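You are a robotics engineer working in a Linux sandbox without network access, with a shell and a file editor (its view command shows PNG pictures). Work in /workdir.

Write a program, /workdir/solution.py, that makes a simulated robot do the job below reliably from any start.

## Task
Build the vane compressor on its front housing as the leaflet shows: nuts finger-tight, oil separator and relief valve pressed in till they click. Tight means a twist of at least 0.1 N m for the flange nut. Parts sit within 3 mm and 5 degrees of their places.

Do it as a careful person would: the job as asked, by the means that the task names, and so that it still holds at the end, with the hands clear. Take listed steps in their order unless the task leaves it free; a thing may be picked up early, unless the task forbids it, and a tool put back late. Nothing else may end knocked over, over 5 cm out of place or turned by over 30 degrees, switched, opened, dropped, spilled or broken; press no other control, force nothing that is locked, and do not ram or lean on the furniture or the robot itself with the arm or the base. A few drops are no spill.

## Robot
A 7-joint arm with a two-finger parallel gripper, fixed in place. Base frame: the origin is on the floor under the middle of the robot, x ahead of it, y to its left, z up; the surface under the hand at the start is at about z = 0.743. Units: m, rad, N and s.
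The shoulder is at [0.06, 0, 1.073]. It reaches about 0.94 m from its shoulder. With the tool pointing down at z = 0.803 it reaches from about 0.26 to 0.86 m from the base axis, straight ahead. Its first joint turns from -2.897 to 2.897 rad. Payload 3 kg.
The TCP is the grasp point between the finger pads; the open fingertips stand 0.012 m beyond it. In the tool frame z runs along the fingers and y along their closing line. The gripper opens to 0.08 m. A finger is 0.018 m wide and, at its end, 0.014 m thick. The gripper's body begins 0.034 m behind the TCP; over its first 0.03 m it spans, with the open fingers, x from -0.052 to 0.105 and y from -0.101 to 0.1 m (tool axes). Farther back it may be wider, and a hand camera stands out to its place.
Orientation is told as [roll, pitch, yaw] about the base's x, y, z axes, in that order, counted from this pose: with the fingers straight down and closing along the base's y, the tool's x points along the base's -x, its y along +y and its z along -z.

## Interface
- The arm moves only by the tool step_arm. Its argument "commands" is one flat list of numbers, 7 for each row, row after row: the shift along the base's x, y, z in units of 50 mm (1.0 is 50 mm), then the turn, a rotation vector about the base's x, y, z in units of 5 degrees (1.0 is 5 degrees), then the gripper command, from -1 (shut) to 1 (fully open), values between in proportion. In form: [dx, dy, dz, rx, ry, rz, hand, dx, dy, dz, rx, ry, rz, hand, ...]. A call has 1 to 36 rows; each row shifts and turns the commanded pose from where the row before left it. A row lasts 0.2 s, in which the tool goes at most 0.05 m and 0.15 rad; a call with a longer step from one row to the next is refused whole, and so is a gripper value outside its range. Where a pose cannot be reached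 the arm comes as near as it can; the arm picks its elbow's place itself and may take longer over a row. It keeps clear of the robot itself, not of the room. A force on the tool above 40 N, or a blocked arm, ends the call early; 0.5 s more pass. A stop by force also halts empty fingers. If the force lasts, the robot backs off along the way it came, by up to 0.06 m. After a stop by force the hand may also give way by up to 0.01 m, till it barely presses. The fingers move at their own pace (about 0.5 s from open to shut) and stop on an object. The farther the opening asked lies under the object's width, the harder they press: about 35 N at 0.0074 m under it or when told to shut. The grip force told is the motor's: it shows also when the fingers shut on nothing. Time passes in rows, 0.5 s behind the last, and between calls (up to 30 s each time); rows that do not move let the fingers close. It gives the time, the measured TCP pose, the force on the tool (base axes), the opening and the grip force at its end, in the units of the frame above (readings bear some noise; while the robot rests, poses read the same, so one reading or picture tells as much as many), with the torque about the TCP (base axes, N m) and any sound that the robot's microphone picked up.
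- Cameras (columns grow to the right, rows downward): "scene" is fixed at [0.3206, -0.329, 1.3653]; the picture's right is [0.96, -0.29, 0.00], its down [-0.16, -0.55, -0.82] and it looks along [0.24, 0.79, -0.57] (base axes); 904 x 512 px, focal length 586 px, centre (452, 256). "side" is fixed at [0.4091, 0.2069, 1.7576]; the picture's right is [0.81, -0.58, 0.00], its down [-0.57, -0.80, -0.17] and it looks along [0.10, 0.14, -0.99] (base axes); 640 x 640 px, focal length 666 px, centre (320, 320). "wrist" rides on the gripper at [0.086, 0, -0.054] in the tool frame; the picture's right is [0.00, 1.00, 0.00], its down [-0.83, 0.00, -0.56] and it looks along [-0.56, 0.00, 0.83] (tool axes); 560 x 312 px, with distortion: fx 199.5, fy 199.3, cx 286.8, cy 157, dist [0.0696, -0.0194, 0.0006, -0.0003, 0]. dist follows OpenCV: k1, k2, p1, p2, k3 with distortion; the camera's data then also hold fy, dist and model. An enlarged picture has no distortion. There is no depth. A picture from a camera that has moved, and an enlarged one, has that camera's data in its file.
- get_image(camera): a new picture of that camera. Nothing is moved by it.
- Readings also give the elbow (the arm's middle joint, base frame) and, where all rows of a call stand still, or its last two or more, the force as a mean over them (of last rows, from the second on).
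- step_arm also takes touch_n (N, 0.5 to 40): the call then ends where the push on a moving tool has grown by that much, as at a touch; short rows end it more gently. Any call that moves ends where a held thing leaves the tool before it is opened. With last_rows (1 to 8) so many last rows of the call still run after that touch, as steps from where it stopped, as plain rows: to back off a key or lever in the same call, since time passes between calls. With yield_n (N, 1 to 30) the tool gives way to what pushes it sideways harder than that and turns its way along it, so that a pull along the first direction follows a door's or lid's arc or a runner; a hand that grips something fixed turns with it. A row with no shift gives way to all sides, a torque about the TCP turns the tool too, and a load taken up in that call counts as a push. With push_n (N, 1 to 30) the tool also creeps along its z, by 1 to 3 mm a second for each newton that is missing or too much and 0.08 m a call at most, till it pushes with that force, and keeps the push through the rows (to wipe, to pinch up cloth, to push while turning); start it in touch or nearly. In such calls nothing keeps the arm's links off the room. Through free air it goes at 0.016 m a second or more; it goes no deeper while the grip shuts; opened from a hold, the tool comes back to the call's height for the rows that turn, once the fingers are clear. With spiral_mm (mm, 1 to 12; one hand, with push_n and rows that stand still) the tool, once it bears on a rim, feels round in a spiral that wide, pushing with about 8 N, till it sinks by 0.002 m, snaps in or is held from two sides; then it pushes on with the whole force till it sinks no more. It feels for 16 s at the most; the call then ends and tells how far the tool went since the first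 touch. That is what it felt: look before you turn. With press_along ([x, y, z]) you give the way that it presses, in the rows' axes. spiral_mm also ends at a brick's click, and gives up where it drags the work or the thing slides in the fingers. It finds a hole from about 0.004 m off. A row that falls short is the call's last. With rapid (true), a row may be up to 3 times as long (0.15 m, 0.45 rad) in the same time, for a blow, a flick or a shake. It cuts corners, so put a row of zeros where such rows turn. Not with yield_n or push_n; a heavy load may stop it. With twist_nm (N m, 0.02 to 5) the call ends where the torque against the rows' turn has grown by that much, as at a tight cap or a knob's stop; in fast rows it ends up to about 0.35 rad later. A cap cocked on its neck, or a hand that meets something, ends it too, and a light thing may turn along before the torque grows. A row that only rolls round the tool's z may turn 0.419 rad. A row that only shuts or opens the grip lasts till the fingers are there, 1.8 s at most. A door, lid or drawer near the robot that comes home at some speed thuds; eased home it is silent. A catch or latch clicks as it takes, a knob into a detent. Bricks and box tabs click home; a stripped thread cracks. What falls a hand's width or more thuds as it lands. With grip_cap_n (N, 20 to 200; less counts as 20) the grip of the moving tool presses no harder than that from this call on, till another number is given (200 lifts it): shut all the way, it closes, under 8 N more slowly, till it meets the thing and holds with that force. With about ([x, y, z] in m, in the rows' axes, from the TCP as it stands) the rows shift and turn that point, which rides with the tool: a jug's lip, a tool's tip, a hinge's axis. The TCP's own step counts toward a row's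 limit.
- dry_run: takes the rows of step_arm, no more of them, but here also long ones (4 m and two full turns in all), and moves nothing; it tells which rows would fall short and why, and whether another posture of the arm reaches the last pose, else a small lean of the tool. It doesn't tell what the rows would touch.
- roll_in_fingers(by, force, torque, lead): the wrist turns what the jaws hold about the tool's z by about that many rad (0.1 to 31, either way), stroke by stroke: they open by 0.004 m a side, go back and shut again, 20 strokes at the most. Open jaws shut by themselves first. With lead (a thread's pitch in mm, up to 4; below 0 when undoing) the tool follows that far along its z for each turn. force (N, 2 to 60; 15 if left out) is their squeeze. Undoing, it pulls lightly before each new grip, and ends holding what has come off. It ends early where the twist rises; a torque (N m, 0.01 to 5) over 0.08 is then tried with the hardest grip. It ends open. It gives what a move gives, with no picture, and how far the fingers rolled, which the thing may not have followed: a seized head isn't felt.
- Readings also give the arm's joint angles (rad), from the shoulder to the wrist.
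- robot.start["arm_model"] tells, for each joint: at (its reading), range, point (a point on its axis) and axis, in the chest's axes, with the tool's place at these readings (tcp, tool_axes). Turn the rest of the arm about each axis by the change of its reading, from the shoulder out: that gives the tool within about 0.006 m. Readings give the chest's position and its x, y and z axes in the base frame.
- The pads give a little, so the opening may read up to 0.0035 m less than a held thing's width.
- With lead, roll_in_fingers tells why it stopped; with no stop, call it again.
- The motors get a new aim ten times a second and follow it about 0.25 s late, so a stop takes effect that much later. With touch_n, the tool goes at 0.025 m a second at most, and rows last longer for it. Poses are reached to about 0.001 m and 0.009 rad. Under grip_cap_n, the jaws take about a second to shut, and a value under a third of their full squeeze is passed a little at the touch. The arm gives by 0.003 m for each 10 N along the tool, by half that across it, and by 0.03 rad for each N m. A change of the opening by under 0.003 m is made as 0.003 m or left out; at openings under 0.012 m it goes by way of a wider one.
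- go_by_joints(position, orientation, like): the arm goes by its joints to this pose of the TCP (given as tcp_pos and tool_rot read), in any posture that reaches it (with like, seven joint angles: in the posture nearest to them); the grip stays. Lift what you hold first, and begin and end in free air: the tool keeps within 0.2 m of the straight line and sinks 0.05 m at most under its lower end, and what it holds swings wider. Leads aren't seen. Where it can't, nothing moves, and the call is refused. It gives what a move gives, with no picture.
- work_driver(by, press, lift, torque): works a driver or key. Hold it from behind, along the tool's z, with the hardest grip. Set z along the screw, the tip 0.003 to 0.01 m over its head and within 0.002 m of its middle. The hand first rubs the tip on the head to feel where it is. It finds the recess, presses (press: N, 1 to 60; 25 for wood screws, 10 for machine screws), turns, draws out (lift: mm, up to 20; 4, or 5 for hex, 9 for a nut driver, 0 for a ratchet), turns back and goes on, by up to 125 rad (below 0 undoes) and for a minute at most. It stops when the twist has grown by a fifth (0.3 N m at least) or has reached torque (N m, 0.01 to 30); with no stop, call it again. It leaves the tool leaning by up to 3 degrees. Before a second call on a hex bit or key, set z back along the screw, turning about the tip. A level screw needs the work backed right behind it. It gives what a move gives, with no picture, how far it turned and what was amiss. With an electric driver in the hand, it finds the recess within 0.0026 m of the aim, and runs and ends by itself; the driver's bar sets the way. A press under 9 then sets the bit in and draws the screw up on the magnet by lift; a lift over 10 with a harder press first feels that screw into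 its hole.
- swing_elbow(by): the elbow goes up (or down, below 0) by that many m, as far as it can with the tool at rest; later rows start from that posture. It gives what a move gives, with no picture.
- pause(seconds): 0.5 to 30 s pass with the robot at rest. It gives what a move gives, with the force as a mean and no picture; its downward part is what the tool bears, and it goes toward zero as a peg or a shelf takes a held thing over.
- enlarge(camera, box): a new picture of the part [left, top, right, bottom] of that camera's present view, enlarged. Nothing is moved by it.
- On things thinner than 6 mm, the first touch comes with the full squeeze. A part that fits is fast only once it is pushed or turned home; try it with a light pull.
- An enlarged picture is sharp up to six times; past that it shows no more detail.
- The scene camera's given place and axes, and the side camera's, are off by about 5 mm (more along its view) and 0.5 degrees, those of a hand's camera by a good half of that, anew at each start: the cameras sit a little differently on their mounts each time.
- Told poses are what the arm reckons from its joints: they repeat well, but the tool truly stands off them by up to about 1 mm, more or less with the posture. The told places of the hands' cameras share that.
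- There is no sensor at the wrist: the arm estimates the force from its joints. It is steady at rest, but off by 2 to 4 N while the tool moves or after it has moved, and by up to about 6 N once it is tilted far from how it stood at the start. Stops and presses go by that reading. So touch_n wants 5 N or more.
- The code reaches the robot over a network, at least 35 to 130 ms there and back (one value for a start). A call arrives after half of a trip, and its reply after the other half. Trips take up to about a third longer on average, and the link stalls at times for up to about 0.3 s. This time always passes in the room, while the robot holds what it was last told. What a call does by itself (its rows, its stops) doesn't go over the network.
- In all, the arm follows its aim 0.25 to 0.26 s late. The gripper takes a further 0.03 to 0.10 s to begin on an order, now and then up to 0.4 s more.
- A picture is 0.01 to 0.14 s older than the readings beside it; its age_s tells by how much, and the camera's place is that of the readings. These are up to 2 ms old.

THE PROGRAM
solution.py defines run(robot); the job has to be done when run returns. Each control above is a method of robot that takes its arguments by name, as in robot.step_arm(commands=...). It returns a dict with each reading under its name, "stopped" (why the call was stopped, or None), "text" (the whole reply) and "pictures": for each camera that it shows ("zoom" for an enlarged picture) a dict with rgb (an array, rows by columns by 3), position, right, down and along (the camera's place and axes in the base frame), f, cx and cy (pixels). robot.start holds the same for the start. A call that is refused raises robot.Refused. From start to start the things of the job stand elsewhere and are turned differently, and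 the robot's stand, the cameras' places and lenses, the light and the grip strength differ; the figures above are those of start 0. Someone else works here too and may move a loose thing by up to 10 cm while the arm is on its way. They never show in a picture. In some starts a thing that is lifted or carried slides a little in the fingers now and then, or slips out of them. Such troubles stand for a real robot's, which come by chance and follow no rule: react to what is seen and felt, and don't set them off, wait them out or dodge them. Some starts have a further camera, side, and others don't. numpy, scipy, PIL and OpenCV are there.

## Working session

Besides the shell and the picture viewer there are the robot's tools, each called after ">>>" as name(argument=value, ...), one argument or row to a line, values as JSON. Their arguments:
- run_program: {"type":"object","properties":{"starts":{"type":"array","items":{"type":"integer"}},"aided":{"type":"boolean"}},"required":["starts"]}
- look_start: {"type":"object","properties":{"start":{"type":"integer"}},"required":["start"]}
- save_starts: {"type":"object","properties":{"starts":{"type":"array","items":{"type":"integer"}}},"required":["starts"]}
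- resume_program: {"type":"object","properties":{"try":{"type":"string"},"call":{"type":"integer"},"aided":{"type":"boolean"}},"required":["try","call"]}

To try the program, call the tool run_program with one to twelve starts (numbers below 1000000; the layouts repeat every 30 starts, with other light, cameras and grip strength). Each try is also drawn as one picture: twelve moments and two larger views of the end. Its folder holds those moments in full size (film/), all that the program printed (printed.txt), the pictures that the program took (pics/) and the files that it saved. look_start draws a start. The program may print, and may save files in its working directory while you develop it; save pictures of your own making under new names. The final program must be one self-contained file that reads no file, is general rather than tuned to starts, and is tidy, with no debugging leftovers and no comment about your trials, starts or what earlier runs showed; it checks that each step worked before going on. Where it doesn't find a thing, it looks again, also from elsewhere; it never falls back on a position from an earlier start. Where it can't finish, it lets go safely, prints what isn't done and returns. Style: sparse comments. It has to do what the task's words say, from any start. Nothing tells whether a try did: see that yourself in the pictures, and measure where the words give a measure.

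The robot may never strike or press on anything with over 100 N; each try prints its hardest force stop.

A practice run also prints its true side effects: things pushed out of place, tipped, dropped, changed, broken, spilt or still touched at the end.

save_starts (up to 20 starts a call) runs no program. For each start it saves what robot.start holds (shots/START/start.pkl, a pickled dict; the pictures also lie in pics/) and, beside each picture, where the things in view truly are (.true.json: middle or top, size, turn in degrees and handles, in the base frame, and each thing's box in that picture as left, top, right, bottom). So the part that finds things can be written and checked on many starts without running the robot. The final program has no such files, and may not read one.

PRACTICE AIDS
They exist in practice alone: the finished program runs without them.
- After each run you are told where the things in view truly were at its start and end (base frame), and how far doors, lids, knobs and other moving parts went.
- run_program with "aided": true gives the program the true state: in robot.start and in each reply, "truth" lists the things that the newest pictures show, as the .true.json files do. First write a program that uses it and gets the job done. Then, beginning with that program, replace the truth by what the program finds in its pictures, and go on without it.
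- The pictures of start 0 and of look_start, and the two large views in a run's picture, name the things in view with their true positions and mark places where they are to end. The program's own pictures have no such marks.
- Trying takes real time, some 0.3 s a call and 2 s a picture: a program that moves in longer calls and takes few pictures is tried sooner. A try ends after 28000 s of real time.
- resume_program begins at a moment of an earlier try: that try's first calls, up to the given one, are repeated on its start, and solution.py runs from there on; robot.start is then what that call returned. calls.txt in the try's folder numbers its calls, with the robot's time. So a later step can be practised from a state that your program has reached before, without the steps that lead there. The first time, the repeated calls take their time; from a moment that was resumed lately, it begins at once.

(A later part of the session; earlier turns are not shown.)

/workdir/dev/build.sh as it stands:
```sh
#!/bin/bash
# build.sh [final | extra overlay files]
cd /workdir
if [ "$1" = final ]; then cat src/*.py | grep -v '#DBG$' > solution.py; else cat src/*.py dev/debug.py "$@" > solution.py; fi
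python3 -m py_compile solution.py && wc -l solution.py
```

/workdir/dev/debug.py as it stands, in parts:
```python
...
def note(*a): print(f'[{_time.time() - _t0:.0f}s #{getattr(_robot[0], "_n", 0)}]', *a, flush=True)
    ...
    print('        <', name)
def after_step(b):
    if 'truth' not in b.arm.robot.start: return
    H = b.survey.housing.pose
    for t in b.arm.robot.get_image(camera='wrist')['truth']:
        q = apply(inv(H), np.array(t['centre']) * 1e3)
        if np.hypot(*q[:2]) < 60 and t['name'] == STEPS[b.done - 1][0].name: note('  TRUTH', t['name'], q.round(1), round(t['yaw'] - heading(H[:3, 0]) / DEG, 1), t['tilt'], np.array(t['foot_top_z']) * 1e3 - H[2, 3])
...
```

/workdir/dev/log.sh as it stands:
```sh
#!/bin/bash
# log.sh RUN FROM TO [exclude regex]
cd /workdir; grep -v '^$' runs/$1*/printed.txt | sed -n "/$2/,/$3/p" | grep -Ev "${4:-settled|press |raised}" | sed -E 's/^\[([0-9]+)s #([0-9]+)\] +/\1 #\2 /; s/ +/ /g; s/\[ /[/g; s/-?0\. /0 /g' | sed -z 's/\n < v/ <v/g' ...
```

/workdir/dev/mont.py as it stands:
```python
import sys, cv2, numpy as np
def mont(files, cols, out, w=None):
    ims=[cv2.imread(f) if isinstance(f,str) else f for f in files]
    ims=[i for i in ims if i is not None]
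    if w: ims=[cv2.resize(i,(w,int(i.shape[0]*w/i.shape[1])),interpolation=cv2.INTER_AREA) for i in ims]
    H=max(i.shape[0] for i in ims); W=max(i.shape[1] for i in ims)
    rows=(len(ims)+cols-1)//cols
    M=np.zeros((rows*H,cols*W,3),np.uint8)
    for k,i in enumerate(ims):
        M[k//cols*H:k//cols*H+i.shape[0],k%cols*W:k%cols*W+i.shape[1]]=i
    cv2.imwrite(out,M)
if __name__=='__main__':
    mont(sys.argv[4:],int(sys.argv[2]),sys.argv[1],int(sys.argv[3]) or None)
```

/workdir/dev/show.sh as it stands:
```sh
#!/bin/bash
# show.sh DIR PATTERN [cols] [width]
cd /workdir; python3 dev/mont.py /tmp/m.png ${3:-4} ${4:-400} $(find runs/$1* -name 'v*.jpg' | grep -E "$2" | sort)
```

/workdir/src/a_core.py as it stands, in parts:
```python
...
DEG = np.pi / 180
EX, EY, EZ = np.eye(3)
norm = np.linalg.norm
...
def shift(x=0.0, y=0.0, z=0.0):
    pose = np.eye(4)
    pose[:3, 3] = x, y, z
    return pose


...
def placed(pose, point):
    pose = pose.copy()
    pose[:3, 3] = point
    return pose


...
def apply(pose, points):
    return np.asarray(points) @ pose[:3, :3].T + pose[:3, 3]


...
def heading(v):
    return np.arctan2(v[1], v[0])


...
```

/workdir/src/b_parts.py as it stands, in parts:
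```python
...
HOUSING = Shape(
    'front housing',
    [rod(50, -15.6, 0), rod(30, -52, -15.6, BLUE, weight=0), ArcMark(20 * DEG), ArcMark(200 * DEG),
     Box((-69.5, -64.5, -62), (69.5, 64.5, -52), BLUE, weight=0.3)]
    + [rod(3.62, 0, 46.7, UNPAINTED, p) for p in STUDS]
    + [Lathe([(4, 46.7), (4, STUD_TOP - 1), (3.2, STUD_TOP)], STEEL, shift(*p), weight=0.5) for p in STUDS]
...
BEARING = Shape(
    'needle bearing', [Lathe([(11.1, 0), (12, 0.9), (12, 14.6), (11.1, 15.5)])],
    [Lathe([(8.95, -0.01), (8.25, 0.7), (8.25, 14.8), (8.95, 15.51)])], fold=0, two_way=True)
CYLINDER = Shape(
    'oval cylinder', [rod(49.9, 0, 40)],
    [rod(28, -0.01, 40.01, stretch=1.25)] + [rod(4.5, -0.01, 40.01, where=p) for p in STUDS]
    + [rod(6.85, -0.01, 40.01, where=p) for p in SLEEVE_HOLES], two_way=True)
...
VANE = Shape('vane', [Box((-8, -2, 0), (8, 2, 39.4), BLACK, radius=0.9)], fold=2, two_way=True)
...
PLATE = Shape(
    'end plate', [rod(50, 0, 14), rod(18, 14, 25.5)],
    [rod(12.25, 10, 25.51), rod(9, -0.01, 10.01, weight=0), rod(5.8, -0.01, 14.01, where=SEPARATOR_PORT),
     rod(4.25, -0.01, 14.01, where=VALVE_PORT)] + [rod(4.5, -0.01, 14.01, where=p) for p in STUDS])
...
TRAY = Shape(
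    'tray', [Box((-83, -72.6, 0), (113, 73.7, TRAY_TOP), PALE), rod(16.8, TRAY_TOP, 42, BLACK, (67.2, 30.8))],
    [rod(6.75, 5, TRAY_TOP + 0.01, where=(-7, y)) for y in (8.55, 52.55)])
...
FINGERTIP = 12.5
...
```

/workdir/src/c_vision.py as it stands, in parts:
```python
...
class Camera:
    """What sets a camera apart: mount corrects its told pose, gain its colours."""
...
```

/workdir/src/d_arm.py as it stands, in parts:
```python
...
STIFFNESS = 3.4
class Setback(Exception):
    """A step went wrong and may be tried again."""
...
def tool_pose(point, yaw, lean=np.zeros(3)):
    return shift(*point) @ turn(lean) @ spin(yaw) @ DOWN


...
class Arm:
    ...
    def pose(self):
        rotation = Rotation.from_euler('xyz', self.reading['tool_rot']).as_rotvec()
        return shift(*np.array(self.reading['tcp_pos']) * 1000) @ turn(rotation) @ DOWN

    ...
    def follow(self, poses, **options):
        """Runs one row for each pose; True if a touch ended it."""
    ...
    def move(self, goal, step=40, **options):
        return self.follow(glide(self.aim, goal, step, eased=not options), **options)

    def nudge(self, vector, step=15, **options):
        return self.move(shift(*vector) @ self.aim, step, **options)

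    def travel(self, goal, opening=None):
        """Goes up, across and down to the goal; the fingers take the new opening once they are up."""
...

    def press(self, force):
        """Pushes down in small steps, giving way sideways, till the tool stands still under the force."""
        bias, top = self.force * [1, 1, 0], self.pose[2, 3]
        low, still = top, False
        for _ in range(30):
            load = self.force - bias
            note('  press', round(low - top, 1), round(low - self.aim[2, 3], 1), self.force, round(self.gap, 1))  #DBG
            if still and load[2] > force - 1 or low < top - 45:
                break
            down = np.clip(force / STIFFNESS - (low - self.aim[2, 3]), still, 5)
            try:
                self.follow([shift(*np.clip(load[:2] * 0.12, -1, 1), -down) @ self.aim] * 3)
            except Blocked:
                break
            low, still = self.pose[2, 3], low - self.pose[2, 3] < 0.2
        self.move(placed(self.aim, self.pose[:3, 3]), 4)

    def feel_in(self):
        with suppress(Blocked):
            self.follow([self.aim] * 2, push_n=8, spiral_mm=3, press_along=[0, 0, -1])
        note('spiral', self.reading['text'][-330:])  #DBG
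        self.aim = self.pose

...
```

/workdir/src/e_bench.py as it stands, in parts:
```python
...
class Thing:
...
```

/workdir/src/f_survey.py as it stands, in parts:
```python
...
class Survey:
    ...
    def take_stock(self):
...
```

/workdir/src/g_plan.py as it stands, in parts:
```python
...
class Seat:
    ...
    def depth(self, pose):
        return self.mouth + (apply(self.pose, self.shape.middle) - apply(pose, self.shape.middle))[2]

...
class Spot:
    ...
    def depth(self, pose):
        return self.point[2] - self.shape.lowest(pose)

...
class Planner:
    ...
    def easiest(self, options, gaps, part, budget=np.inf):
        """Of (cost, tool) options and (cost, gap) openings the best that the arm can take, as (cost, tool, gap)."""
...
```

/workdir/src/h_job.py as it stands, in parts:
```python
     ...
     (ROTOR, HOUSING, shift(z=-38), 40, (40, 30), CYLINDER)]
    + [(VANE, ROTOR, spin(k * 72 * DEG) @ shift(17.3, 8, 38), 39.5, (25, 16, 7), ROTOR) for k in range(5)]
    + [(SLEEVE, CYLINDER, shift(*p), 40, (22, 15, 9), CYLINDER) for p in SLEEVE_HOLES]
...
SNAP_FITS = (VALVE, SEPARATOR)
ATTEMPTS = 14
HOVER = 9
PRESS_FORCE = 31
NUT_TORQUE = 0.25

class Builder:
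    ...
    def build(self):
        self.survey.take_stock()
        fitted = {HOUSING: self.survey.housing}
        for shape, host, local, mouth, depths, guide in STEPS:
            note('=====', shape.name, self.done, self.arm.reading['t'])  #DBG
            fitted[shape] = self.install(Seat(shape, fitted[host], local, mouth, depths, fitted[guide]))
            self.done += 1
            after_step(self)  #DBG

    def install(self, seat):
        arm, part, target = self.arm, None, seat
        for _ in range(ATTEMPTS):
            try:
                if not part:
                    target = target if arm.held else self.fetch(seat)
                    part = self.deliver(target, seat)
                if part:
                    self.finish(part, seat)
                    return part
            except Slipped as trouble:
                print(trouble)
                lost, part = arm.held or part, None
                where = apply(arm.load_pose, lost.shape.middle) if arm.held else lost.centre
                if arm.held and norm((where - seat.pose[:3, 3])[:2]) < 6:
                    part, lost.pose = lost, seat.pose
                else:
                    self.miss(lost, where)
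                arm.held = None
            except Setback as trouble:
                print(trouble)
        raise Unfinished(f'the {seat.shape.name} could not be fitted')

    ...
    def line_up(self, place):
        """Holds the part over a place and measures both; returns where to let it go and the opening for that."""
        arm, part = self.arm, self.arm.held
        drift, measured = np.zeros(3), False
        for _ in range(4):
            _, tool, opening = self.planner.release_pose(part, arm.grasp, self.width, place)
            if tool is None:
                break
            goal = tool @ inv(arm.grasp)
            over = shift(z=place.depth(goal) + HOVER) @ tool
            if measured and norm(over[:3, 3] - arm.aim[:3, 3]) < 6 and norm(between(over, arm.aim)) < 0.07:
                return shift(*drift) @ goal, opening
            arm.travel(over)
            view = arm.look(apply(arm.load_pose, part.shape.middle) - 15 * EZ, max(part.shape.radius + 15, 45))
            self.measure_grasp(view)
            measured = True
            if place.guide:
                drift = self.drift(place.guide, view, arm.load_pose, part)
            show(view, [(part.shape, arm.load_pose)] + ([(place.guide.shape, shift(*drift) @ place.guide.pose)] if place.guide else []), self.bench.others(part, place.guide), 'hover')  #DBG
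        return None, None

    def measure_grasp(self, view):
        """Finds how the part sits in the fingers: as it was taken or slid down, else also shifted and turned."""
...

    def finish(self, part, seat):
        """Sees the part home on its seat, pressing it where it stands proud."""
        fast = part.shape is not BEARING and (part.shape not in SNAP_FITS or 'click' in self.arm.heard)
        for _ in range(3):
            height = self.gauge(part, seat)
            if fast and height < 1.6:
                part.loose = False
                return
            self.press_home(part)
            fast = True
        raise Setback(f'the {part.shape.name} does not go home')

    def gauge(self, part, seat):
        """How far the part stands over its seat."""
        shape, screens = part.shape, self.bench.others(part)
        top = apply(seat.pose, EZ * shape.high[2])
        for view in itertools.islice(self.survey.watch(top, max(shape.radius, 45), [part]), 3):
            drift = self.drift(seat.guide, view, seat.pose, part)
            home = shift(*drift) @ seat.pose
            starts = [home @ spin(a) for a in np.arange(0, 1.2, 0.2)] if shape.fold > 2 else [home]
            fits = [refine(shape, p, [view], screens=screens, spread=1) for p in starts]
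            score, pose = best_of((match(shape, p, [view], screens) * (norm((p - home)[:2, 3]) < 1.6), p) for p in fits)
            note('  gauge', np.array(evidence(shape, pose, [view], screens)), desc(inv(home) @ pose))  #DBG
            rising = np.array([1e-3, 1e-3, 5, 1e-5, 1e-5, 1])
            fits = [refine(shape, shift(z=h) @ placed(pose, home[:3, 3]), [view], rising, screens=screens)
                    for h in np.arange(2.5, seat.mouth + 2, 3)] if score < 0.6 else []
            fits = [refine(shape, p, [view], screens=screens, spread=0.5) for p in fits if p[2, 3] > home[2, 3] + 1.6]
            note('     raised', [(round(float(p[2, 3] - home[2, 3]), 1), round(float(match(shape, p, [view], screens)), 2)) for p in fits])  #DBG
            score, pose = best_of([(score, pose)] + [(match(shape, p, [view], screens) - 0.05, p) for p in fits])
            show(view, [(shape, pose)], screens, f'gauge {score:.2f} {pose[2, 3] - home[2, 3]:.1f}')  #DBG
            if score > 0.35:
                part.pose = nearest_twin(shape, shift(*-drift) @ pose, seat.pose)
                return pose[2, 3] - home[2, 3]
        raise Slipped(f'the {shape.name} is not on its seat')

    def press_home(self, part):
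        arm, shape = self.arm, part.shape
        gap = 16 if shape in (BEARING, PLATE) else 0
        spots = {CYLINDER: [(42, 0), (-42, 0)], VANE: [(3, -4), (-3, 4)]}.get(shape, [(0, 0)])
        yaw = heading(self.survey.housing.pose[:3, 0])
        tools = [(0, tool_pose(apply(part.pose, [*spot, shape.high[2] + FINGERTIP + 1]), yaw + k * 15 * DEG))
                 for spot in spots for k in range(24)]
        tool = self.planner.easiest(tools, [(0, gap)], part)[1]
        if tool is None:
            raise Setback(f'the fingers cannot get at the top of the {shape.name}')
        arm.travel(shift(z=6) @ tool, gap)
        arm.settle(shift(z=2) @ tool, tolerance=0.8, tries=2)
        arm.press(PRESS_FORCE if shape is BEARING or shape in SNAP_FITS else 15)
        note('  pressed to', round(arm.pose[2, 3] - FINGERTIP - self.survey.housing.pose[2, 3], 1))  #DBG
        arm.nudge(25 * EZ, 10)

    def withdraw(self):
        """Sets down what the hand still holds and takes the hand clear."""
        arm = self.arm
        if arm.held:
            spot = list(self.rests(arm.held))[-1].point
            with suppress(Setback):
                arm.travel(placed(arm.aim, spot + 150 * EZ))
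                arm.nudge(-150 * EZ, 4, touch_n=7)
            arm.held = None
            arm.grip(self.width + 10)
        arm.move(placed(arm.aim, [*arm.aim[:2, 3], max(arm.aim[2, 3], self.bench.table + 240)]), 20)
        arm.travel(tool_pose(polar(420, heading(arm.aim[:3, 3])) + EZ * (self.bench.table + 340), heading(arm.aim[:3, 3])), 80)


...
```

```bash
cd /workdir && dev/log.sh 016 '== needle' '== slotted' | head -120; ls runs/016* | head -30
```

```text
91 #72 ===== needle bearing 0 97.5
97 #73 plan 1.44 Seat True part (-262.6,168.4,-62.0) yaw -64.8 tilt 0.0 grasp (0.0,0.0,17.0) yaw 0.0 tilt 0.0 38 lean 0 strain 0.39
101 #76 recheck 0.79 [-0.06 0.59 0 ] 0.0 <v001_recheck
103 #80 gripped 22.6 32.8 [0.8 -0.1 -1. ]
112 #84 in hand 0.68 [0 0 0.42] [0 0 -0.]
112 #84 in hand 0.68 [0.08 0 0.36] [0 0 -0.]
113 #84 in hand 0.69 [-0.09 0 0.46] [0 0.35 0 ]
113 #84 drift front housing [0.78 0.92 0.49] [-0.11 0 -0.01] 0.0 yaw -12 <v002_hover
117 #87 led in 1.1 of 2.5 False [-0.1 -0.1 3.1] [-0.21 0.06]
119 #90 drift front housing [0.7 0.98 0.64] [0.06 0.06 -0.01] 0.0 yaw -12
119 #90 gauge [0.18 0.81 0.83] (-0.0,-0.4,-0.0) yaw -4.8 tilt 0.0 <v003_gauge
160 #123 pressed to 0.0
162 #125 drift front housing [0.75 0.99 0.59] [0.11 0 -0.01] -0.0 yaw -12
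162 #125 gauge [0.75 0.61 0.84] (-0.3,0.3,-0.0) yaw 7.4 tilt 0.0 <v004_gauge
162 #126 TRUTH needle bearing [0.1 0.3 -7.4] 194.2 1 [-15.39 0.61]
162 #126 ===== oval cylinder 1 173.8
162 #126 plan 0.57 Seat True part (-315.9,-75.2,-62.0) yaw -172.8 tilt 0.0 grasp (-41.5,0.0,33.5) yaw 90.0 tilt 0.0 30.8 lean 0 strain 0
168 #129 recheck 0.85 [0.15 -0.3 0 ] -0.1 <v005_recheck
173 #134 gripped 16.9 33.0 [-0.5 -0.3 0.6]
186 #137 in hand 0.78 [0 0.11 -0.93] [0 0 -0.52]
186 #137 in hand 0.81 [-0.28 0.24 -0.82] [0 0 -0.5]
186 #137 in hand 0.83 [-0.23 0.22 -0.79] [0.15 -0.21 -0.44]
186 #137 drift front housing [0.7 0.9 0.43] [-0.22 0.51 0 ] -0.0 yaw -12 <v006_hover
195 #139 led in 61.7 of 61.4 False [0.9 0.5 -4.8] [-0.17 -0.65]
197 #142 drift front housing [0.64 0.94 0.57] [-0.46 0.04 0 ] -0.1 yaw -12
197 #142 gauge [0.74 0.99 0.77] (0.4,-0.5,-0.0) yaw -0.1 tilt 0.0 <v007_gauge
197 #143 TRUTH oval cylinder [1.3 -0.5 20.6] 0.2 0 [0.61 40.61]
197 #143 ===== slotted rotor 2 209.1
calls.txt
film
film.png
pics
printed.txt
solution.py
v001_recheck.jpg
v001_recheck.pkl
v002_hover.jpg
v002_hover.pkl
v003_gauge.jpg
v003_gauge.pkl
v004_gauge.jpg
v004_gauge.pkl
v005_recheck.jpg
v005_recheck.pkl
v006_hover.jpg
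v006_hover.pkl
v007_gauge.jpg
v007_gauge.pkl
v008_recheck.jpg
v008_recheck.pkl
v009_hover.jpg
v009_hover.pkl
v010_gauge.jpg
v010_gauge.pkl
v011_recheck.jpg
v011_recheck.pkl
v012_hover.jpg
v012_hover.pkl
```

```bash
cd /workdir && dev/log.sh 016 '== needle' '== oval' 'zzz' 120 | grep -E 'press|settled'; dev/log.sh 016 '== slotted' 'END' 'raised|press ' 160 | head -60; dev/show.sh 016 'v01[1-6]' 3 520
```

```text
102 #79 settled 0 [-0.19 -0.32 -0.08] [0.48 -0.15 -0.14]
115 #86 settled 1 [-0.11 -0.24 -0.18] [-0.34 -0.13 -0.25]
121 #92 settled 0 [-0.02 -0.5 -0.33] [-0.34 -0.13 -0.25]
121 #92 press 0.0 -0.3 [-0.2 -1.4 -0.4] 15.6
122 #93 press -3.3 1.4 [-0.2 -0.4 3.1] 15.6
124 #94 press -5.2 4.5 [-0.6 0.6 7.7] 15.6
125 #95 press -6.6 7.7 [-4.3 0.2 16.2] 15.6
126 #96 press -7.7 8.0 [-3.6 -0.1 16.5] 15.6
127 #97 press -7.8 9.0 [-4.5 0.2 18.6] 15.6
129 #98 press -8.0 9.8 [-2.5 0.5 18.7] 15.6
130 #99 press -8.8 10.0 [-1.3 0 19.2] 15.6
131 #100 press -8.8 10.0 [-1.4 -0.1 19. ] 15.6
133 #101 press -9.9 9.9 [-2.1 0.1 17.5] 15.6
134 #102 press -10.0 9.8 [-0.2 -1.8 16.7] 15.6
135 #103 press -10.9 9.9 [-1.3 -1.9 16.8] 15.6
136 #104 press -10.9 9.9 [-1.2 -1.7 16.8] 15.6
137 #105 press -11.5 10.3 [-0.9 -2.9 18.2] 15.6
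139 #106 press -11.5 10.3 [-0.8 -3. 18. ] 15.6
140 #107 press -12.9 9.9 [1.1 -0.3 17.4] 15.6
141 #108 press -13.1 9.7 [-1.1 -1.1 17.6] 15.6
142 #109 press -13.1 9.7 [-1. -1.2 17.5] 15.6
143 #110 press -13.7 10.1 [0.5 -1.2 17.7] 15.6
145 #111 press -13.9 9.9 [-3. -0.8 17.8] 15.6
146 #112 press -14.0 9.8 [0.5 -1.3 17.1] 15.6
147 #113 press -14.7 10.1 [-2.1 -2.5 17.5] 15.6
148 #114 press -14.8 10.0 [0.6 -1.9 16.4] 15.6
150 #115 press -16.1 9.7 [-0.1 0.8 17.6] 15.6
151 #116 press -16.1 9.7 [-0.1 0.7 17.9] 15.6
152 #117 press -17.0 9.8 [-0.9 -3.4 17.6] 15.6
153 #118 press -17.0 9.8 [-0.9 -3.5 17.7] 15.6
154 #119 press -17.1 10.7 [0.9 -2.7 18.9] 15.6
155 #120 press -17.1 11.7 [-1.8 -0.4 21.6] 15.6
157 #121 press -17.1 12.7 [-0.9 -2.1 23.4] 15.6
160 #123 pressed to 0.0
197 #143 ===== slotted rotor 2 209.1
198 #143 plan 0.16 Seat True part (62.0,-237.0,-62.0) yaw 139.8 tilt 0.0 grasp (0.0,0.0,93.5) yaw 0.0 tilt 0.0 30 lean 0 strain 0
200 #146 recheck 0.75 [-0.13 0.12 0 ] -0.1 <v008_recheck
202 #150 settled 1 [-0.59 0.2 -0.08] [0.16 -0.11 0.15]
203 #151 gripped 15.9 33.2 [-0.1 -0.4 -0.4]
209 #154 in hand 0.65 [0 0.1 -0.11] [0 0 0.41]
209 #154 in hand 0.65 [0.05 0.11 -0.15] [0 0 0.4]
209 #154 in hand 0.67 [0.01 0.09 0.07] [-0.04 -0.37 0.27]
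209 #154 drift oval cylinder [0.72 0.98 0.59] [-0.07 0.14 0 ] 0.0 yaw -30 <v009_hover
211 #156 settled 1 [0.07 -0.01 -0.4 ] [-0.11 -0.46 -0.09]
216 #157 led in 39.7 of 40.0 False [-0.4 0 -1.6] [0.33 -0.1 ]
218 #160 drift oval cylinder [0.75 0.99 0.73] [0.01 -0.12 0 ] -0.1 yaw -31
218 #160 gauge [0.73 0.87 0.87] (-0.4,-0.3,0.0) yaw 0.1 tilt 0.0 <v010_gauge
219 #161 TRUTH slotted rotor [0.1 0.3 14.6] 144.2 0 [-37.39 66.61]
219 #161 ===== vane 3 235.5
222 #161 plan 1.53 Seat True part (234.3,-92.0,-57.0) yaw 89.9 tilt 0.0 grasp (-2.3,0.0,39.5) yaw 0.0 tilt 0.0 12 lean 0 strain 0
226 #164 recheck 0.8 [-0.32 0.73 0 ] 1.2 <v011_recheck
228 #167 settled 0 [-0.39 0.57 -0.59] [0.26 -0.25 -0.54]
230 #168 gripped 3.1 33.4 [0.5 0.4 -0.5]
240 #171 in hand 0.63 [0 0.14 -0.01] [0 0 0.]
240 #171 in hand 0.71 [3.71 0.13 -2.17] [0 0 0.]
240 #171 in hand 0.71 [4.27 0.12 -2.66] [0 3.03 0 ]
240 #171 drift slotted rotor [0.7 0.85 0.59] [-0.01 -0.01 0 ] -0.2 yaw 78 <v012_hover
243 #173 settled 1 [-0.14 0.38 -0.18] [0.39 0.12 -0.21]
248 #174 led in 25.5 of 25.0 False [-0.1 -0.2 0.4] [-0.24 0.18]
250 #177 drift slotted rotor [0.71 0.85 0.64] [-0.26 -0.09 0 ] -0.1 yaw 78
250 #177 gauge [0.56 0.97 0.57] (-1.8,0.2,-0.0) yaw -1.7 tilt 0.0 <v013_gauge
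254 #180 settled 1 [-0.47 -0.7 -0.17] [0.6 0.03 -0.21]
285 #187 pressed to 39.5
287 #189 drift slotted rotor [0.77 0.85 0.42] [0.22 -0.33 0 ] 0.0 yaw 93
287 #189 gauge [0.58 0.96 0.28] (-1.7,-0.2,0.0) yaw 0.7 tilt 0.0 <v014_gauge
290 #191 settled 0 [-0.55 -0.49 -0.29] [0.5 0.02 -0.21]
314 #197 pressed to 39.6
315 #199 drift slotted rotor [0.77 0.85 0.41] [0.19 -0.49 0 ] 0.1 yaw 93
315 #199 gauge [0.64 0.98 0.28] (-1.7,-0.2,0.0) yaw -0.4 tilt 0.0 <v015_gauge
320 #202 drift slotted rotor [0.79 0.85 0.94] [0.07 -0.07 0 ] -0.0 yaw -12
320 #202 gauge [0.5 0.78 0.35] (-0.2,0.4,0.0) yaw 1.2 tilt 0.0 <v016_gauge
322 #203 TRUTH vane [15.9 7.8 19.6] 180.2 0 [0.61 39.61]
322 #203 ===== vane 4 295.8
323 #203 plan 1.46 Seat True part (260.3,-92.1,-57.0) yaw 89.9 tilt 0.0 grasp (2.3,0.0,39.5) yaw 0.0 tilt 0.0 18 lean 0 strain 0
326 #205 recheck 0.78 [-0.49 0.66 0 ] 1.6 <v017_recheck
328 #208 settled 0 [0.32 -0.19 -0.19] [-0.04 -0.2 -0.27]
329 #209 gripped 3.1 33.0 [0.9 0.9 -0.9]
338 #212 in hand 0.68 [0 0.1 -10.86] [0 0 0.]
338 #212 in hand 0.71 [3.61 0.18 -13.49] [0 0 0.]
338 #212 in hand 0.71 [2.94 0.16 -13.84] [0 10.75 0 ]
338 #212 drift slotted rotor [0.76 0.84 0.83] [0 0.01 0 ] -0.0 yaw -30 <v018_hover
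340 #214 in hand 0.66 [0 0.15 -11.7 ] [0 0 0.]
340 #214 in hand 0.68 [2.24 0.19 -15.11] [0 0 0.]
340 #214 in hand 0.67 [2.57 0.17 -12.44] [0 9.02 0 ]
340 #214 drift slotted rotor [0.75 0.84 0.82] [-0.09 0.17 0 ] -0.1 yaw -31 <v019_hover
342 #216 in hand 0.51 [0 -0.06 2.93] [0 0 0.]
342 #216 in hand 0.59 [4.45 0 2.63] [0 0 0.]
342 #216 in hand 0.61 [4.02 -0.01 4.11] [0 2.66 0 ]
343 #216 drift slotted rotor [0.75 0.85 0.85] [0.12 0.04 0 ] 0.1 yaw -31 <v020_hover
345 #218 in hand 0.7 [0 0.12 2.16] [0 0 0.]
345 #218 in hand 0.73 [2.04 0.15 0.81] [0 0 0.]
345 #218 in hand 0.67 [3.66 0.15 1.33] [0 -11.79 0 ]
345 #218 drift slotted rotor [0.77 0.83 0.83] [0.08 -0.04 0 ] -0.0 yaw -31 <v021_hover
351 #220 in hand 0.82 [0 -0.28 1.5 ] [0 0 0.]
```

View /tmp/m.png

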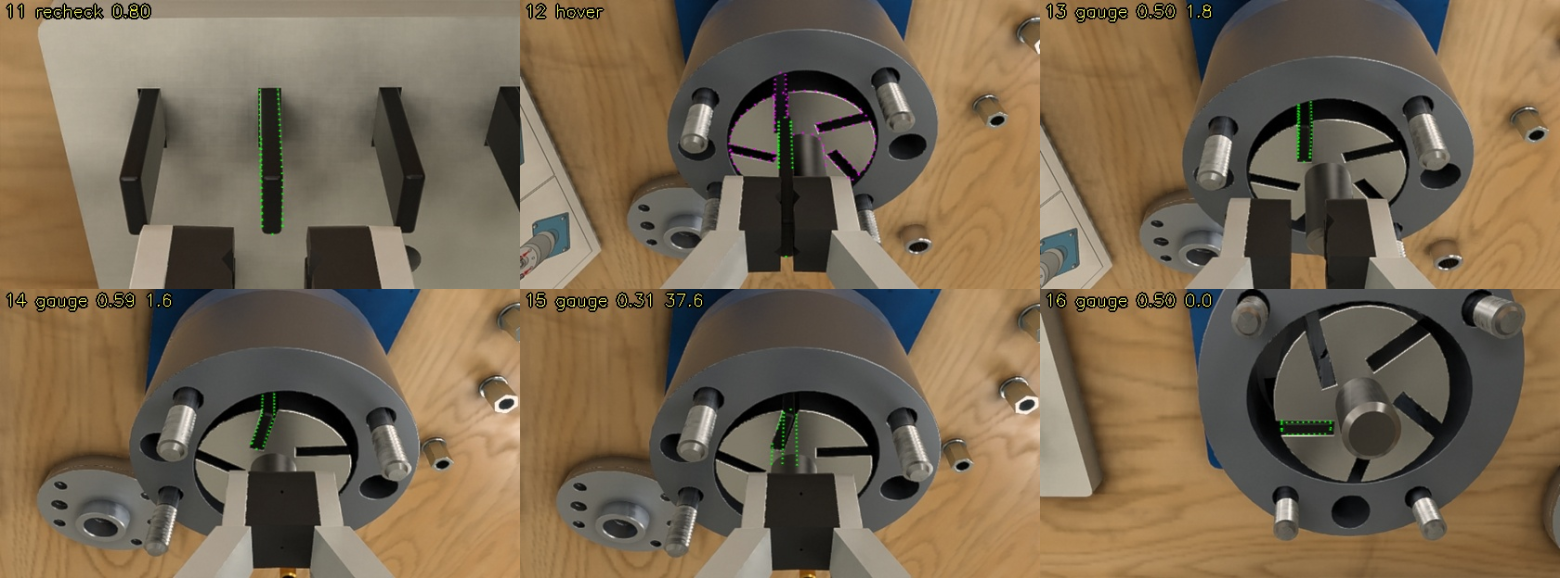

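```bash
cd /workdir && python3 - <<'EOF'
import re
p='src/d_arm.py'; s=open(p).read()
a=s.index("    def press(self, force):"); b=s.index("    def feel_in(self):")
s=s[:a]+'''    def press(self, force):
        """Pushes down in steps, giving way sideways, till the tool stands under the force; returns that pose."""
        bias, top = self.force * [1, 1, 0], self.pose[2, 3]
        reached, still = self.pose, False
        for _ in range(16):
            load = self.force - bias
            note('  press', round(reached[2, 3] - top, 1), round(reached[2, 3] - self.aim[2, 3], 1), self.force, round(self.gap, 1))  #DBG
            if still and load[2] > force - 2 or reached[2, 3] < top - 45:
                break
            down = np.clip((force - load[2]) / STIFFNESS, still, 5)
            try:
                self.follow([shift(*np.clip(load[:2] * 0.12, -1, 1), -down) @ self.aim] * 2)
            except Blocked:
                break
            reached, still = self.pose, reached[2, 3] - self.pose[2, 3] < 0.2
        self.move(placed(self.aim, self.pose[:3, 3]), 6)
        return reached

'''+s[b:]
open(p,'w').write(s)

p='src/h_job.py'; s=open(p).read()
s=s.replace("shift(17.3, 8, 38)","shift(17, 8, 38)")
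s=s.replace('''            self.measure_grasp(view)
''','''            if part.shape is not VANE:
                self.measure_grasp(view)
''')
a=s.index("    def finish(self, part, seat):"); b=s.index("    def gauge(self, part, seat):")
s=s[:a]+'''    def finish(self, part, seat):
        """Sees the part home on its seat, pressing it where it stands proud; False if it will not go."""
        shape = part.shape
        fast = shape is not BEARING and (shape not in SNAP_FITS or 'click' in self.arm.heard)
        # A black vane in its black slot is easier to feel than to see.
        if shape is VANE or self.gauge(part, seat) > FLUSH or not fast:
            height = self.press_home(part, seat)
            self.gauge(part, seat, height)
            return height < FLUSH
        return True

'''+s[b:]
s=s.replace('''    def gauge(self, part, seat):
        """How far the part stands over its seat."""''','''    def gauge(self, part, seat, felt=None):
        """Looks for the part on its seat; returns how far it stands proud."""''')
s=s.replace("(norm((p - home)[:2, 3]) < 1.6)","(norm((p - home)[:2, 3]) < 2.6)")
s=s.replace("for h in np.arange(2.5, seat.mouth + 2, 3)] if score < 0.6 else []","for h in (np.arange(2.5, seat.mouth + 2, 3) if felt is None else [felt]) if score < 0.6 and h > FLUSH]")
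s=s.replace("if p[2, 3] > home[2, 3] + 1.6]","if p[2, 3] > home[2, 3] + FLUSH]")
a=s.index("    def press_home(self, part):"); b=s.index("    def withdraw(self):")
s=s[:a]+'''    def press_home(self, part, seat):
        """Presses on the part with the fingertips; returns how far it still stands proud."""
        arm, shape = self.arm, part.shape
        gap = 16 if shape in (BEARING, PLATE) else 0
        spots = {CYLINDER: [(42, 0), (-42, 0)], VANE: [(3, 0), (3, 3)]}.get(shape, [(0, 0)])
        tools = [(0, tool_pose(apply(seat.pose, [*spot, shape.high[2] + FINGERTIP + 1]), yaw))
                 for spot in spots for yaw in heading(seat.pose[:3, 0]) + np.arange(24) * 15 * DEG]
        tool = self.planner.easiest(tools, [(0, gap)], part)[1]
        if tool is None:
            raise Setback(f'the fingers cannot get at the top of the {shape.name}')
        arm.travel(shift(z=seat.mouth - seat.depth(part.pose) + 6) @ tool, gap)
        arm.move(tool, 5, touch_n=7)
        height = arm.pose[2, 3] - tool[2, 3] + 1
        if shape is BEARING or shape in SNAP_FITS:
            height = arm.press(PRESS_FORCE)[2, 3] - tool[2, 3] + 1
        elif height > FLUSH:
            height = arm.press(12)[2, 3] - tool[2, 3] + 1
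        note('  pressed to', round(height, 1))  #DBG
        arm.nudge(25 * EZ, 10)
        return height

'''+s[b:]
s=s.replace("HOVER = 9\n","HOVER = 9\nFLUSH = 1.8\n")
s=s.replace('''                if part:
                    self.finish(part, seat)
                    return part
''','''                if part and self.finish(part, seat):
                    part.loose = False
                    return part
                part = None
''')
s=s.replace('''        self.survey.take_stock()
        fitted = {HOUSING: self.survey.housing}
        for shape, host, local, mouth, depths, guide in STEPS:
''','''        self.survey.take_stock()
        fitted = {HOUSING: self.survey.housing}
        fitted.update({t.shape: t for t in self.bench.things if not t.loose})  #DBG
        for shape, host, local, mouth, depths, guide in STEPS[self.done:]:
''')
open(p,'w').write(s)

p='dev/debug.py'; s=open(p).read()
s=s.replace('''def after_step(b):
''','''def checkpoint(b):
    a = b.arm
    _pickle.dump(dict(things=[(t.shape.name, t.pose.tolist(), t.loose, t.setbacks) for t in b.bench.things], table=float(b.bench.table), clutter=b.bench.clutter.round().astype(int).tolist(),
                      mount=a.camera.mount.tolist(), gain=a.camera.gain.tolist(), aim=a.aim.tolist(), opening=float(a.opening), done=b.done), open(f'ck{b.done:02d}.pkl', 'wb'))
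    note('checkpoint', b.done)
def after_step(b):
    checkpoint(b)
''')
open(p,'w').write(s)
open('dev/resume.py','w').write('''import sys, glob, base64, zlib
run, done = sys.argv[1], int(sys.argv[2]); last = int(sys.argv[3]) if len(sys.argv) > 3 else 99
d = glob.glob(f'/workdir/runs/{run}*')[0]
blob = base64.b64encode(zlib.compress(open(f'{d}/ck{done:02d}.pkl', 'rb').read())).decode()
print([l for l in open(d + '/printed.txt') if l.strip().endswith(f'checkpoint {done}')])
open('/tmp/ov.py', 'w').write(f"""
import base64 as _b64, zlib as _z
_ck = _pickle.loads(_z.decompress(_b64.b64decode('{blob}')))
STEPS = STEPS[:{last}]
_build = Builder.build
def _resume(b):
    shapes = {{s.name: s for s in globals().values() if isinstance(s, Shape)}}
    for n, p, loose, sb in _ck['things']:
        t = Thing(shapes[n], np.array(p), loose); t.setbacks = sb; b.bench.things.append(t)
        if t.shape is HOUSING: b.survey.housing = t
        if t.shape is TRAY: b.survey.tray = t
    b.bench.table, b.bench.clutter = _ck['table'], np.array(_ck['clutter'], float).reshape(-1, 3)
    c = b.arm.camera = Camera.__new__(Camera); c.mount, c.gain = np.array(_ck['mount']), np.array(_ck['gain'])
    b.arm.aim, b.arm.opening, b.done = np.array(_ck['aim']), _ck['opening'], _ck['done']
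    note('resumed', (b.arm.pose - b.arm.aim)[:3, 3])
    b.survey.take_stock = lambda: None
    _build(b)
Builder.build = _resume
""")
''')
EOF
sed -i 's/^        fitted = {HOUSING: self.survey.housing}$/        checkpoint(self)  #DBG\n&/' src/h_job.py; dev/build.sh
```

```text
1797 solution.py
```

>>> run_program(
  starts=[1],
  aided=true,
)

```text
start 1: the program ran to its end; ended at 587 s after 302 calls; force stops 0; side effects: none; picture: runs/017_start1/film.png
truly, at the start (base frame, m): needle bearing middle [0.83, 0.036, 0.757], turned 88.0 degrees; needle bearing middle [0.543, 0.042, 0.757], turned -103.0 degrees; oval cylinder middle [0.603, 0.139, 0.77], turned 85.0 degrees; slotted rotor middle [0.365, -0.196, 0.802], turned 38.0 degrees; vane middle [0.487, -0.318, 0.774], turned -12.0 degrees; vane middle [0.481, -0.343, 0.774], turned -12.0 degrees; vane middle [0.476, -0.369, 0.774], turned -12.0 degrees; vane middle [0.47, -0.394, 0.774], turned -12.0 degrees; vane middle [0.465, -0.419, 0.774], turned -12.0 degrees; valve sleeve middle [0.561, -0.489, 0.769], turned -2.0 degrees; valve sleeve middle [0.588, 0.012, 0.769], turned 16.0 degrees; end plate middle [0.729, -0.027, 0.763], turned -106.0 degrees; flange nut middle [0.584, -0.058, 0.759], turned -146.0 degrees; flange nut middle [0.492, -0.098, 0.759], turned -97.0 degrees; flange nut middle [0.471, -0.152, 0.759], turned -126.0 degrees; flange nut middle [0.478, -0.2, 0.759], turned -64.0 degrees
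truly, at the end (base frame, m): needle bearing middle [0.61, -0.185, 0.804], turned 82.0 degrees; needle bearing middle [0.543, 0.042, 0.757], turned -103.0 degrees; oval cylinder middle [0.609, -0.185, 0.832], turned -102.0 degrees; slotted rotor middle [0.61, -0.185, 0.826], turned 42.0 degrees; vane middle [0.596, -0.173, 0.831], turned -66.0 degrees; vane middle [0.617, -0.167, 0.831], turned 42.0 degrees; vane middle [0.628, -0.186, 0.831], turned 150.0 degrees; vane middle [0.499, -0.287, 0.752], turned 65.0 degrees; vane middle [0.613, -0.208, 0.831], turned 78.0 degrees; valve sleeve middle [0.561, -0.489, 0.769], turned -2.0 degrees; valve sleeve middle [0.588, 0.012, 0.769], turned 16.0 degrees; end plate middle [0.729, -0.027, 0.763], turned -106.0 degrees; flange nut middle [0.584, -0.058, 0.759], turned -146.0 degrees; flange nut middle [0.492, -0.098, 0.759], turned -97.0 degrees; flange nut middle [0.471, -0.152, 0.759], turned -126.0 degrees; flange nut middle [0.478, -0.2, 0.759], turned -64.0 degrees
```

```bash
cd /workdir && dev/log.sh 017 '== needle' '== oval' 'zzz' 100 | grep -E 'press'; dev/log.sh 017 '== vane' 'END' 'raised|settled|drift' 170 | head -90
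```

```text
132 #92 press 0.0 0.0 [0.4 -1.3 -1.5] 16.1
133 #93 press -1.3 3.7 [-2.5 -0.3 4.6] 16.1
134 #94 press -1.4 8.6 [-4.8 1.9 14.8] 16.1
135 #95 press -4.2 10.6 [-4.5 1.2 19.7] 16.1
136 #96 press -6.5 11.6 [-2.6 -1.2 18.6] 16.1
137 #97 press -10.4 11.3 [-0.1 0.8 18.8] 16.1
138 #98 press -12.7 12.6 [-3.2 -0.6 22.3] 16.1
139 #99 press -12.7 15.2 [-2.6 1.2 26.5] 16.1
141 #100 press -12.7 16.5 [-2.4 -0.2 30.1] 16.1
142 #101 pressed to -0.1
198 #137 ===== vane 3 220.7
202 #137 plan 1.55 Seat True part (234.1,-92.2,-57.0) yaw 89.8 tilt 0.0 grasp (-2.3,0.0,39.5) yaw 0.0 tilt 0.0 12 lean 0 strain 0
205 #139 recheck 0.8 [-0.25 0.59 0 ] 0.5 <v011_recheck
208 #143 gripped 3.1 32.9 [0.2 -0.9 -1.1]
214 #145 heard thud
the vane slipped out of the fingers
220 #146 suspects [(0.65, '(134.4,-109.1,-42.0) yaw 176.6 tilt 90.0'), (0.56, '(142.6,-69.8,-36.0) yaw 51.9 tilt 90.0')] <v012_search
223 #147 confirm vane [0.03 0.05 0.04 0.06] (143.4,-107.8,-42.0) yaw -174.9 tilt 90.0 <v013_confirm
232 #150 suspects [(0.76, '(118.3,-105.7,-60.0) yaw 166.8 tilt 90.0'), (0.66, '(118.8,-103.6,-62.0) yaw 165.6 tilt 0.0'), (0.54, '(251.0,-94.8,-44.0) yaw -111.2 tilt 0.0'
236 #152 confirm vane [0.71 0.7 0.93 0.93] (118.4,-104.9,-63.1) yaw 167.4 tilt 89.7 <v015_confirm
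239 #154 confirm vane [0.72 0.72 0.79 0.79] (118.5,-105.8,-59.4) yaw 167.6 tilt 92.4 <v016_confirm
240 #154 plan 1.52 Seat True part (260.1,-92.3,-57.0) yaw 89.8 tilt 0.0 grasp (-2.3,0.0,39.5) yaw 0.0 tilt 0.0 18 lean 0 strain 0
244 #157 recheck 0.73 [4.83 -0.33 0 ] 0.3 <v017_recheck
247 #161 gripped 3.1 33.6 [-0.8 -0.6 -1.3] <v018_hover
261 #167 led in 25.4 of 25.0 False [0.1 0.1 -1.3] [0.05 -0.1 ]
265 #171 pressed to 1.2
266 #173 gauge [0.55 0.96 0.28] (-1.4,-0.2,0.0) yaw -0.3 tilt 0.0 <v019_gauge
266 #173 checkpoint 4
267 #174 TRUTH vane [22. 8.1 19.6] 180.1 0 [0.61 39.61]
267 #174 ===== vane 4 292.2
268 #174 plan 1.69 Seat True part (208.1,-92.2,-57.0) yaw 89.8 tilt 0.0 grasp (-2.3,0.0,39.5) yaw 0.0 tilt 0.0 12 lean 0 strain 0
272 #177 recheck 0.78 [-0.37 0.63 0 ] 1.0 <v020_recheck
275 #181 gripped 3.1 33.6 [0.5 -1.8 -1.4] <v021_hover
293 #187 led in 25.3 of 25.0 False [0.5 0.4 -1.6] [-0.13 -0.33]
300 #191 pressed to 1.1
303 #195 gauge [0.47 0.93 0.21] (-0.9,0.4,0.0) yaw -0.2 tilt 0.0 <v022_gauge
303 #195 checkpoint 5
304 #196 TRUTH vane [-2.6 18.1 19.6] 252.1 0 [0.61 39.61]
304 #196 TRUTH vane [22. 8.1 19.6] 180.1 0 [0.61 39.61]
304 #196 ===== vane 5 333.3
305 #196 plan 1.42 Seat True part (182.1,-92.1,-57.0) yaw 89.8 tilt 0.0 grasp (2.3,0.0,39.5) yaw 0.0 tilt 0.0 12 lean 0 strain 0
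308 #198 recheck 0.79 [-0.41 0.52 0 ] 1.3 <v023_recheck
311 #202 gripped 3.1 33.2 [0.2 -0.9 -1.5] <v024_hover
328 #209 led in 25.3 of 25.0 False [0.9 -0.9 -1.6] [0.36 0.35]
333 #213 pressed to 1.6
337 #217 gauge [0.58 0.98 0.38] (0.8,-0.3,0.0) yaw 0.1 tilt 0.0 <v025_gauge
337 #217 checkpoint 6
338 #218 TRUTH vane [-18.9 3.4 19.6] 144.1 0 [0.61 39.61]
338 #218 TRUTH vane [-2.6 18.1 19.6] 252.1 0 [0.61 39.61]
338 #218 TRUTH vane [22. 8.1 19.6] 180.1 0 [0.61 39.61]
338 #218 ===== vane 6 368.8
338 #218 plan 1.0 Seat True part (156.1,-92.0,-57.0) yaw 89.8 tilt 0.0 grasp (-2.3,0.0,39.5) yaw 0.0 tilt 0.0 18 lean 0 strain 0
341 #220 recheck 0.75 [-0.28 0.77 0 ] 1.3 <v026_recheck
343 #224 gripped 3.1 32.8 [0.1 -1.1 0.8] <v027_hover
357 #230 led in 25.2 of 25.0 False [0.5 -1. -1.2] [-0.01 -0.66]
361 #234 pressed to 1.1
363 #236 gauge [0.63 0.95 0.27] (-1.7,-0.2,0.0) yaw -1.0 tilt 0.0 <v028_gauge
363 #236 checkpoint 7
363 #237 TRUTH vane [-8.6 -15.9 19.6] 36.1 0 [0.61 39.61]
363 #237 TRUTH vane [-18.9 3.4 19.6] 144.1 0 [0.61 39.61]
363 #237 TRUTH vane [-2.6 18.1 19.6] 252.1 0 [0.61 39.61]
363 #237 TRUTH vane [22. 8.1 19.6] 180.1 0 [0.61 39.61]
363 #237 ===== vane 7 398.1
the fingers cannot get at the vane
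372 #240 suspects [(0.69, '(118.1,-105.9,-60.0) yaw 166.3 tilt 90.0'), (0.65, '(132.4,-52.1,-54.0) yaw 51.7 tilt 90.0'), (0.6, '(131.0,-84.1,-44.0) yaw -90.4 tilt 0.0'), 
376 #242 confirm vane [0.68 0.7 0.93 0.93] (118.6,-104.8,-63.1) yaw 167.4 tilt 89.6 <v030_confirm
379 #244 confirm vane [0.72 0.72 0.77 0.78] (118.8,-105.8,-59.7) yaw 167.8 tilt 92.3 <v031_confirm
the fingers cannot get at the vane
388 #245 suspects [(0.61, '(181.9,-89.8,-44.0) yaw -90.6 tilt 0.0'), (0.58, '(120.8,-106.3,-60.0) yaw 178.6 tilt 90.0'), (0.51, '(127.1,-107.9,-42.0) yaw -179.9 tilt 90.0
393 #247 confirm vane [0.28 0.34 0.47 0.47] (181.9,-95.5,-34.7) yaw -91.3 tilt 4.2 <v033_confirm
395 #249 confirm vane [0.11 0.11 0.12 0.12] (181.8,-95.5,-34.7) yaw -90.4 tilt 4.2 <v034_confirm
396 #250 confirm vane [0.81 0.81 0.87 0.87] (117.8,-105.7,-61.4) yaw 167.5 tilt 90.5 <v035_confirm
399 #252 confirm vane [0.71 0.71 0.88 0.88] (118.4,-105.6,-60.8) yaw 167.5 tilt 91.1 <v036_confirm
the fingers cannot get at the vane
410 #253 suspects [(0.78, '(118.0,-106.2,-60.0) yaw 166.6 tilt 90.0'), (0.55, '(117.6,-110.1,-42.0) yaw 166.8 tilt 90.0'), (0.53, '(132.0,-56.1,-54.0) yaw 51.9 tilt 90.0'
414 #254 confirm vane [0.72 0.72 0.93 0.93] (118.3,-105.1,-62.8) yaw 167.4 tilt 89.9 <v038_confirm
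416 #256 confirm vane [0.76 0.76 0.82 0.82] (118.4,-105.9,-59.8) yaw 167.6 tilt 92.2 <v039_confirm
the fingers cannot get at the vane
424 #257 suspects [(0.6, '(120.5,-106.2,-60.0) yaw 178.7 tilt 90.0'), (0.51, '(127.0,-107.8,-42.0) yaw -179.7 tilt 90.0'), (0.42, '(126.4,-67.7,-54.0) yaw 51.9 tilt 90.0'
427 #258 confirm vane [0.37 0.4 0.62 0.89] (118.0,-105.9,-60.3) yaw 167.7 tilt 90.9 <v041_confirm
429 #260 confirm vane [0.63 0.63 0.76 0.77] (118.7,-105.8,-58.8) yaw 168.0 tilt 92.1 <v042_confirm
the fingers cannot get at the vane
439 #261 suspects [(0.75, '(118.1,-105.8,-60.0) yaw 166.6 tilt 90.0'), (0.58, '(24.5,67.9,-44.0) yaw 51.9 tilt 90.0'), (0.55, '(117.7,-109.8,-42.0) yaw 167.1 tilt 90.0'),
442 #262 confirm vane [0.68 0.68 0.93 0.93] (118.4,-104.4,-63.4) yaw 167.4 tilt 89.7 <v044_confirm
445 #264 confirm vane [0.69 0.65 0.84 0.78] (118.4,-105.0,-60.9) yaw 167.5 tilt 91.5 <v045_confirm
the fingers cannot get at the vane
453 #265 suspects [(0.59, '(120.7,-106.2,-60.0) yaw 178.6 tilt 90.0'), (0.49, '(127.1,-107.7,-42.0) yaw -179.8 tilt 90.0'), (0.42, '(126.6,-67.6,-54.0) yaw 51.9 tilt 90.0
455 #266 confirm vane [0.39 0.52 0.45 0.86] (118.1,-105.8,-60.7) yaw 167.4 tilt 90.5 <v047_confirm
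458 #268 confirm vane [0.74 0.74 0.87 0.87] (118.4,-105.8,-60.6) yaw 167.5 tilt 91.6 <v048_confirm
the fingers cannot get at the vane
467 #269 suspects [(0.75, '(118.0,-106.3,-60.0) yaw 166.4 tilt 90.0'), (0.54, '(117.5,-110.3,-42.0) yaw 166.8 tilt 90.0'), (0.52, '(132.2,-55.2,-54.0) yaw 51.9 tilt 90.0'
470 #270 confirm vane [0.66 0.72 0.93 0.94] (118.3,-105.1,-63.0) yaw 167.4 tilt 89.8 <v050_confirm
473 #272 confirm vane [0.72 0.7 0.88 0.88] (118.3,-105.7,-60.6) yaw 167.5 tilt 91.6 <v051_confirm
the fingers cannot get at the vane
480 #273 suspects [(0.61, '(181.9,-91.0,-44.0) yaw 89.9 tilt 0.0'), (0.59, '(120.7,-106.0,-60.0) yaw 178.7 tilt 90.0'), (0.5, '(127.1,-107.6,-42.0) yaw -179.7 tilt 90.0')
485 #275 confirm vane [0.29 0.29 0.48 0.48] (181.6,-95.6,-35.3) yaw 91.1 tilt 4.3 <v053_confirm
487 #277 confirm vane [0.09 0.09 0.12 0.12] (181.2,-95.7,-35.3) yaw 95.1 tilt 4.3 <v054_confirm
488 #278 confirm vane [0.76 0.76 0.85 0.85] (117.5,-105.9,-61.1) yaw 167.5 tilt 90.4 <v055_confirm
491 #280 confirm vane [0.67 0.67 0.77 0.78] (118.7,-105.8,-59.5) yaw 167.5 tilt 91.7 <v056_confirm
the fingers cannot get at the vane
```

```bash
cd /workdir && dev/show.sh 017 'v01[2-9]' 4 400; grep -n '' runs/017*/calls.txt | sed -n 143,147p | cut -c1-300; ls runs/017*/film
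```

```text
143:143 233.6 s step_arm
144:144 236.9 s step_arm
145:145 236.9 s enlarge
146:146 242.8 s enlarge
147:147 243.8 s step_arm
00_0s.png
01_34s.png
02_66s.png
03_85s.png
04_120s.png
05_154s.png
06_205s.png
07_256s.png
08_319s.png
09_376s.png
10_476s.png
11_587s.png
```

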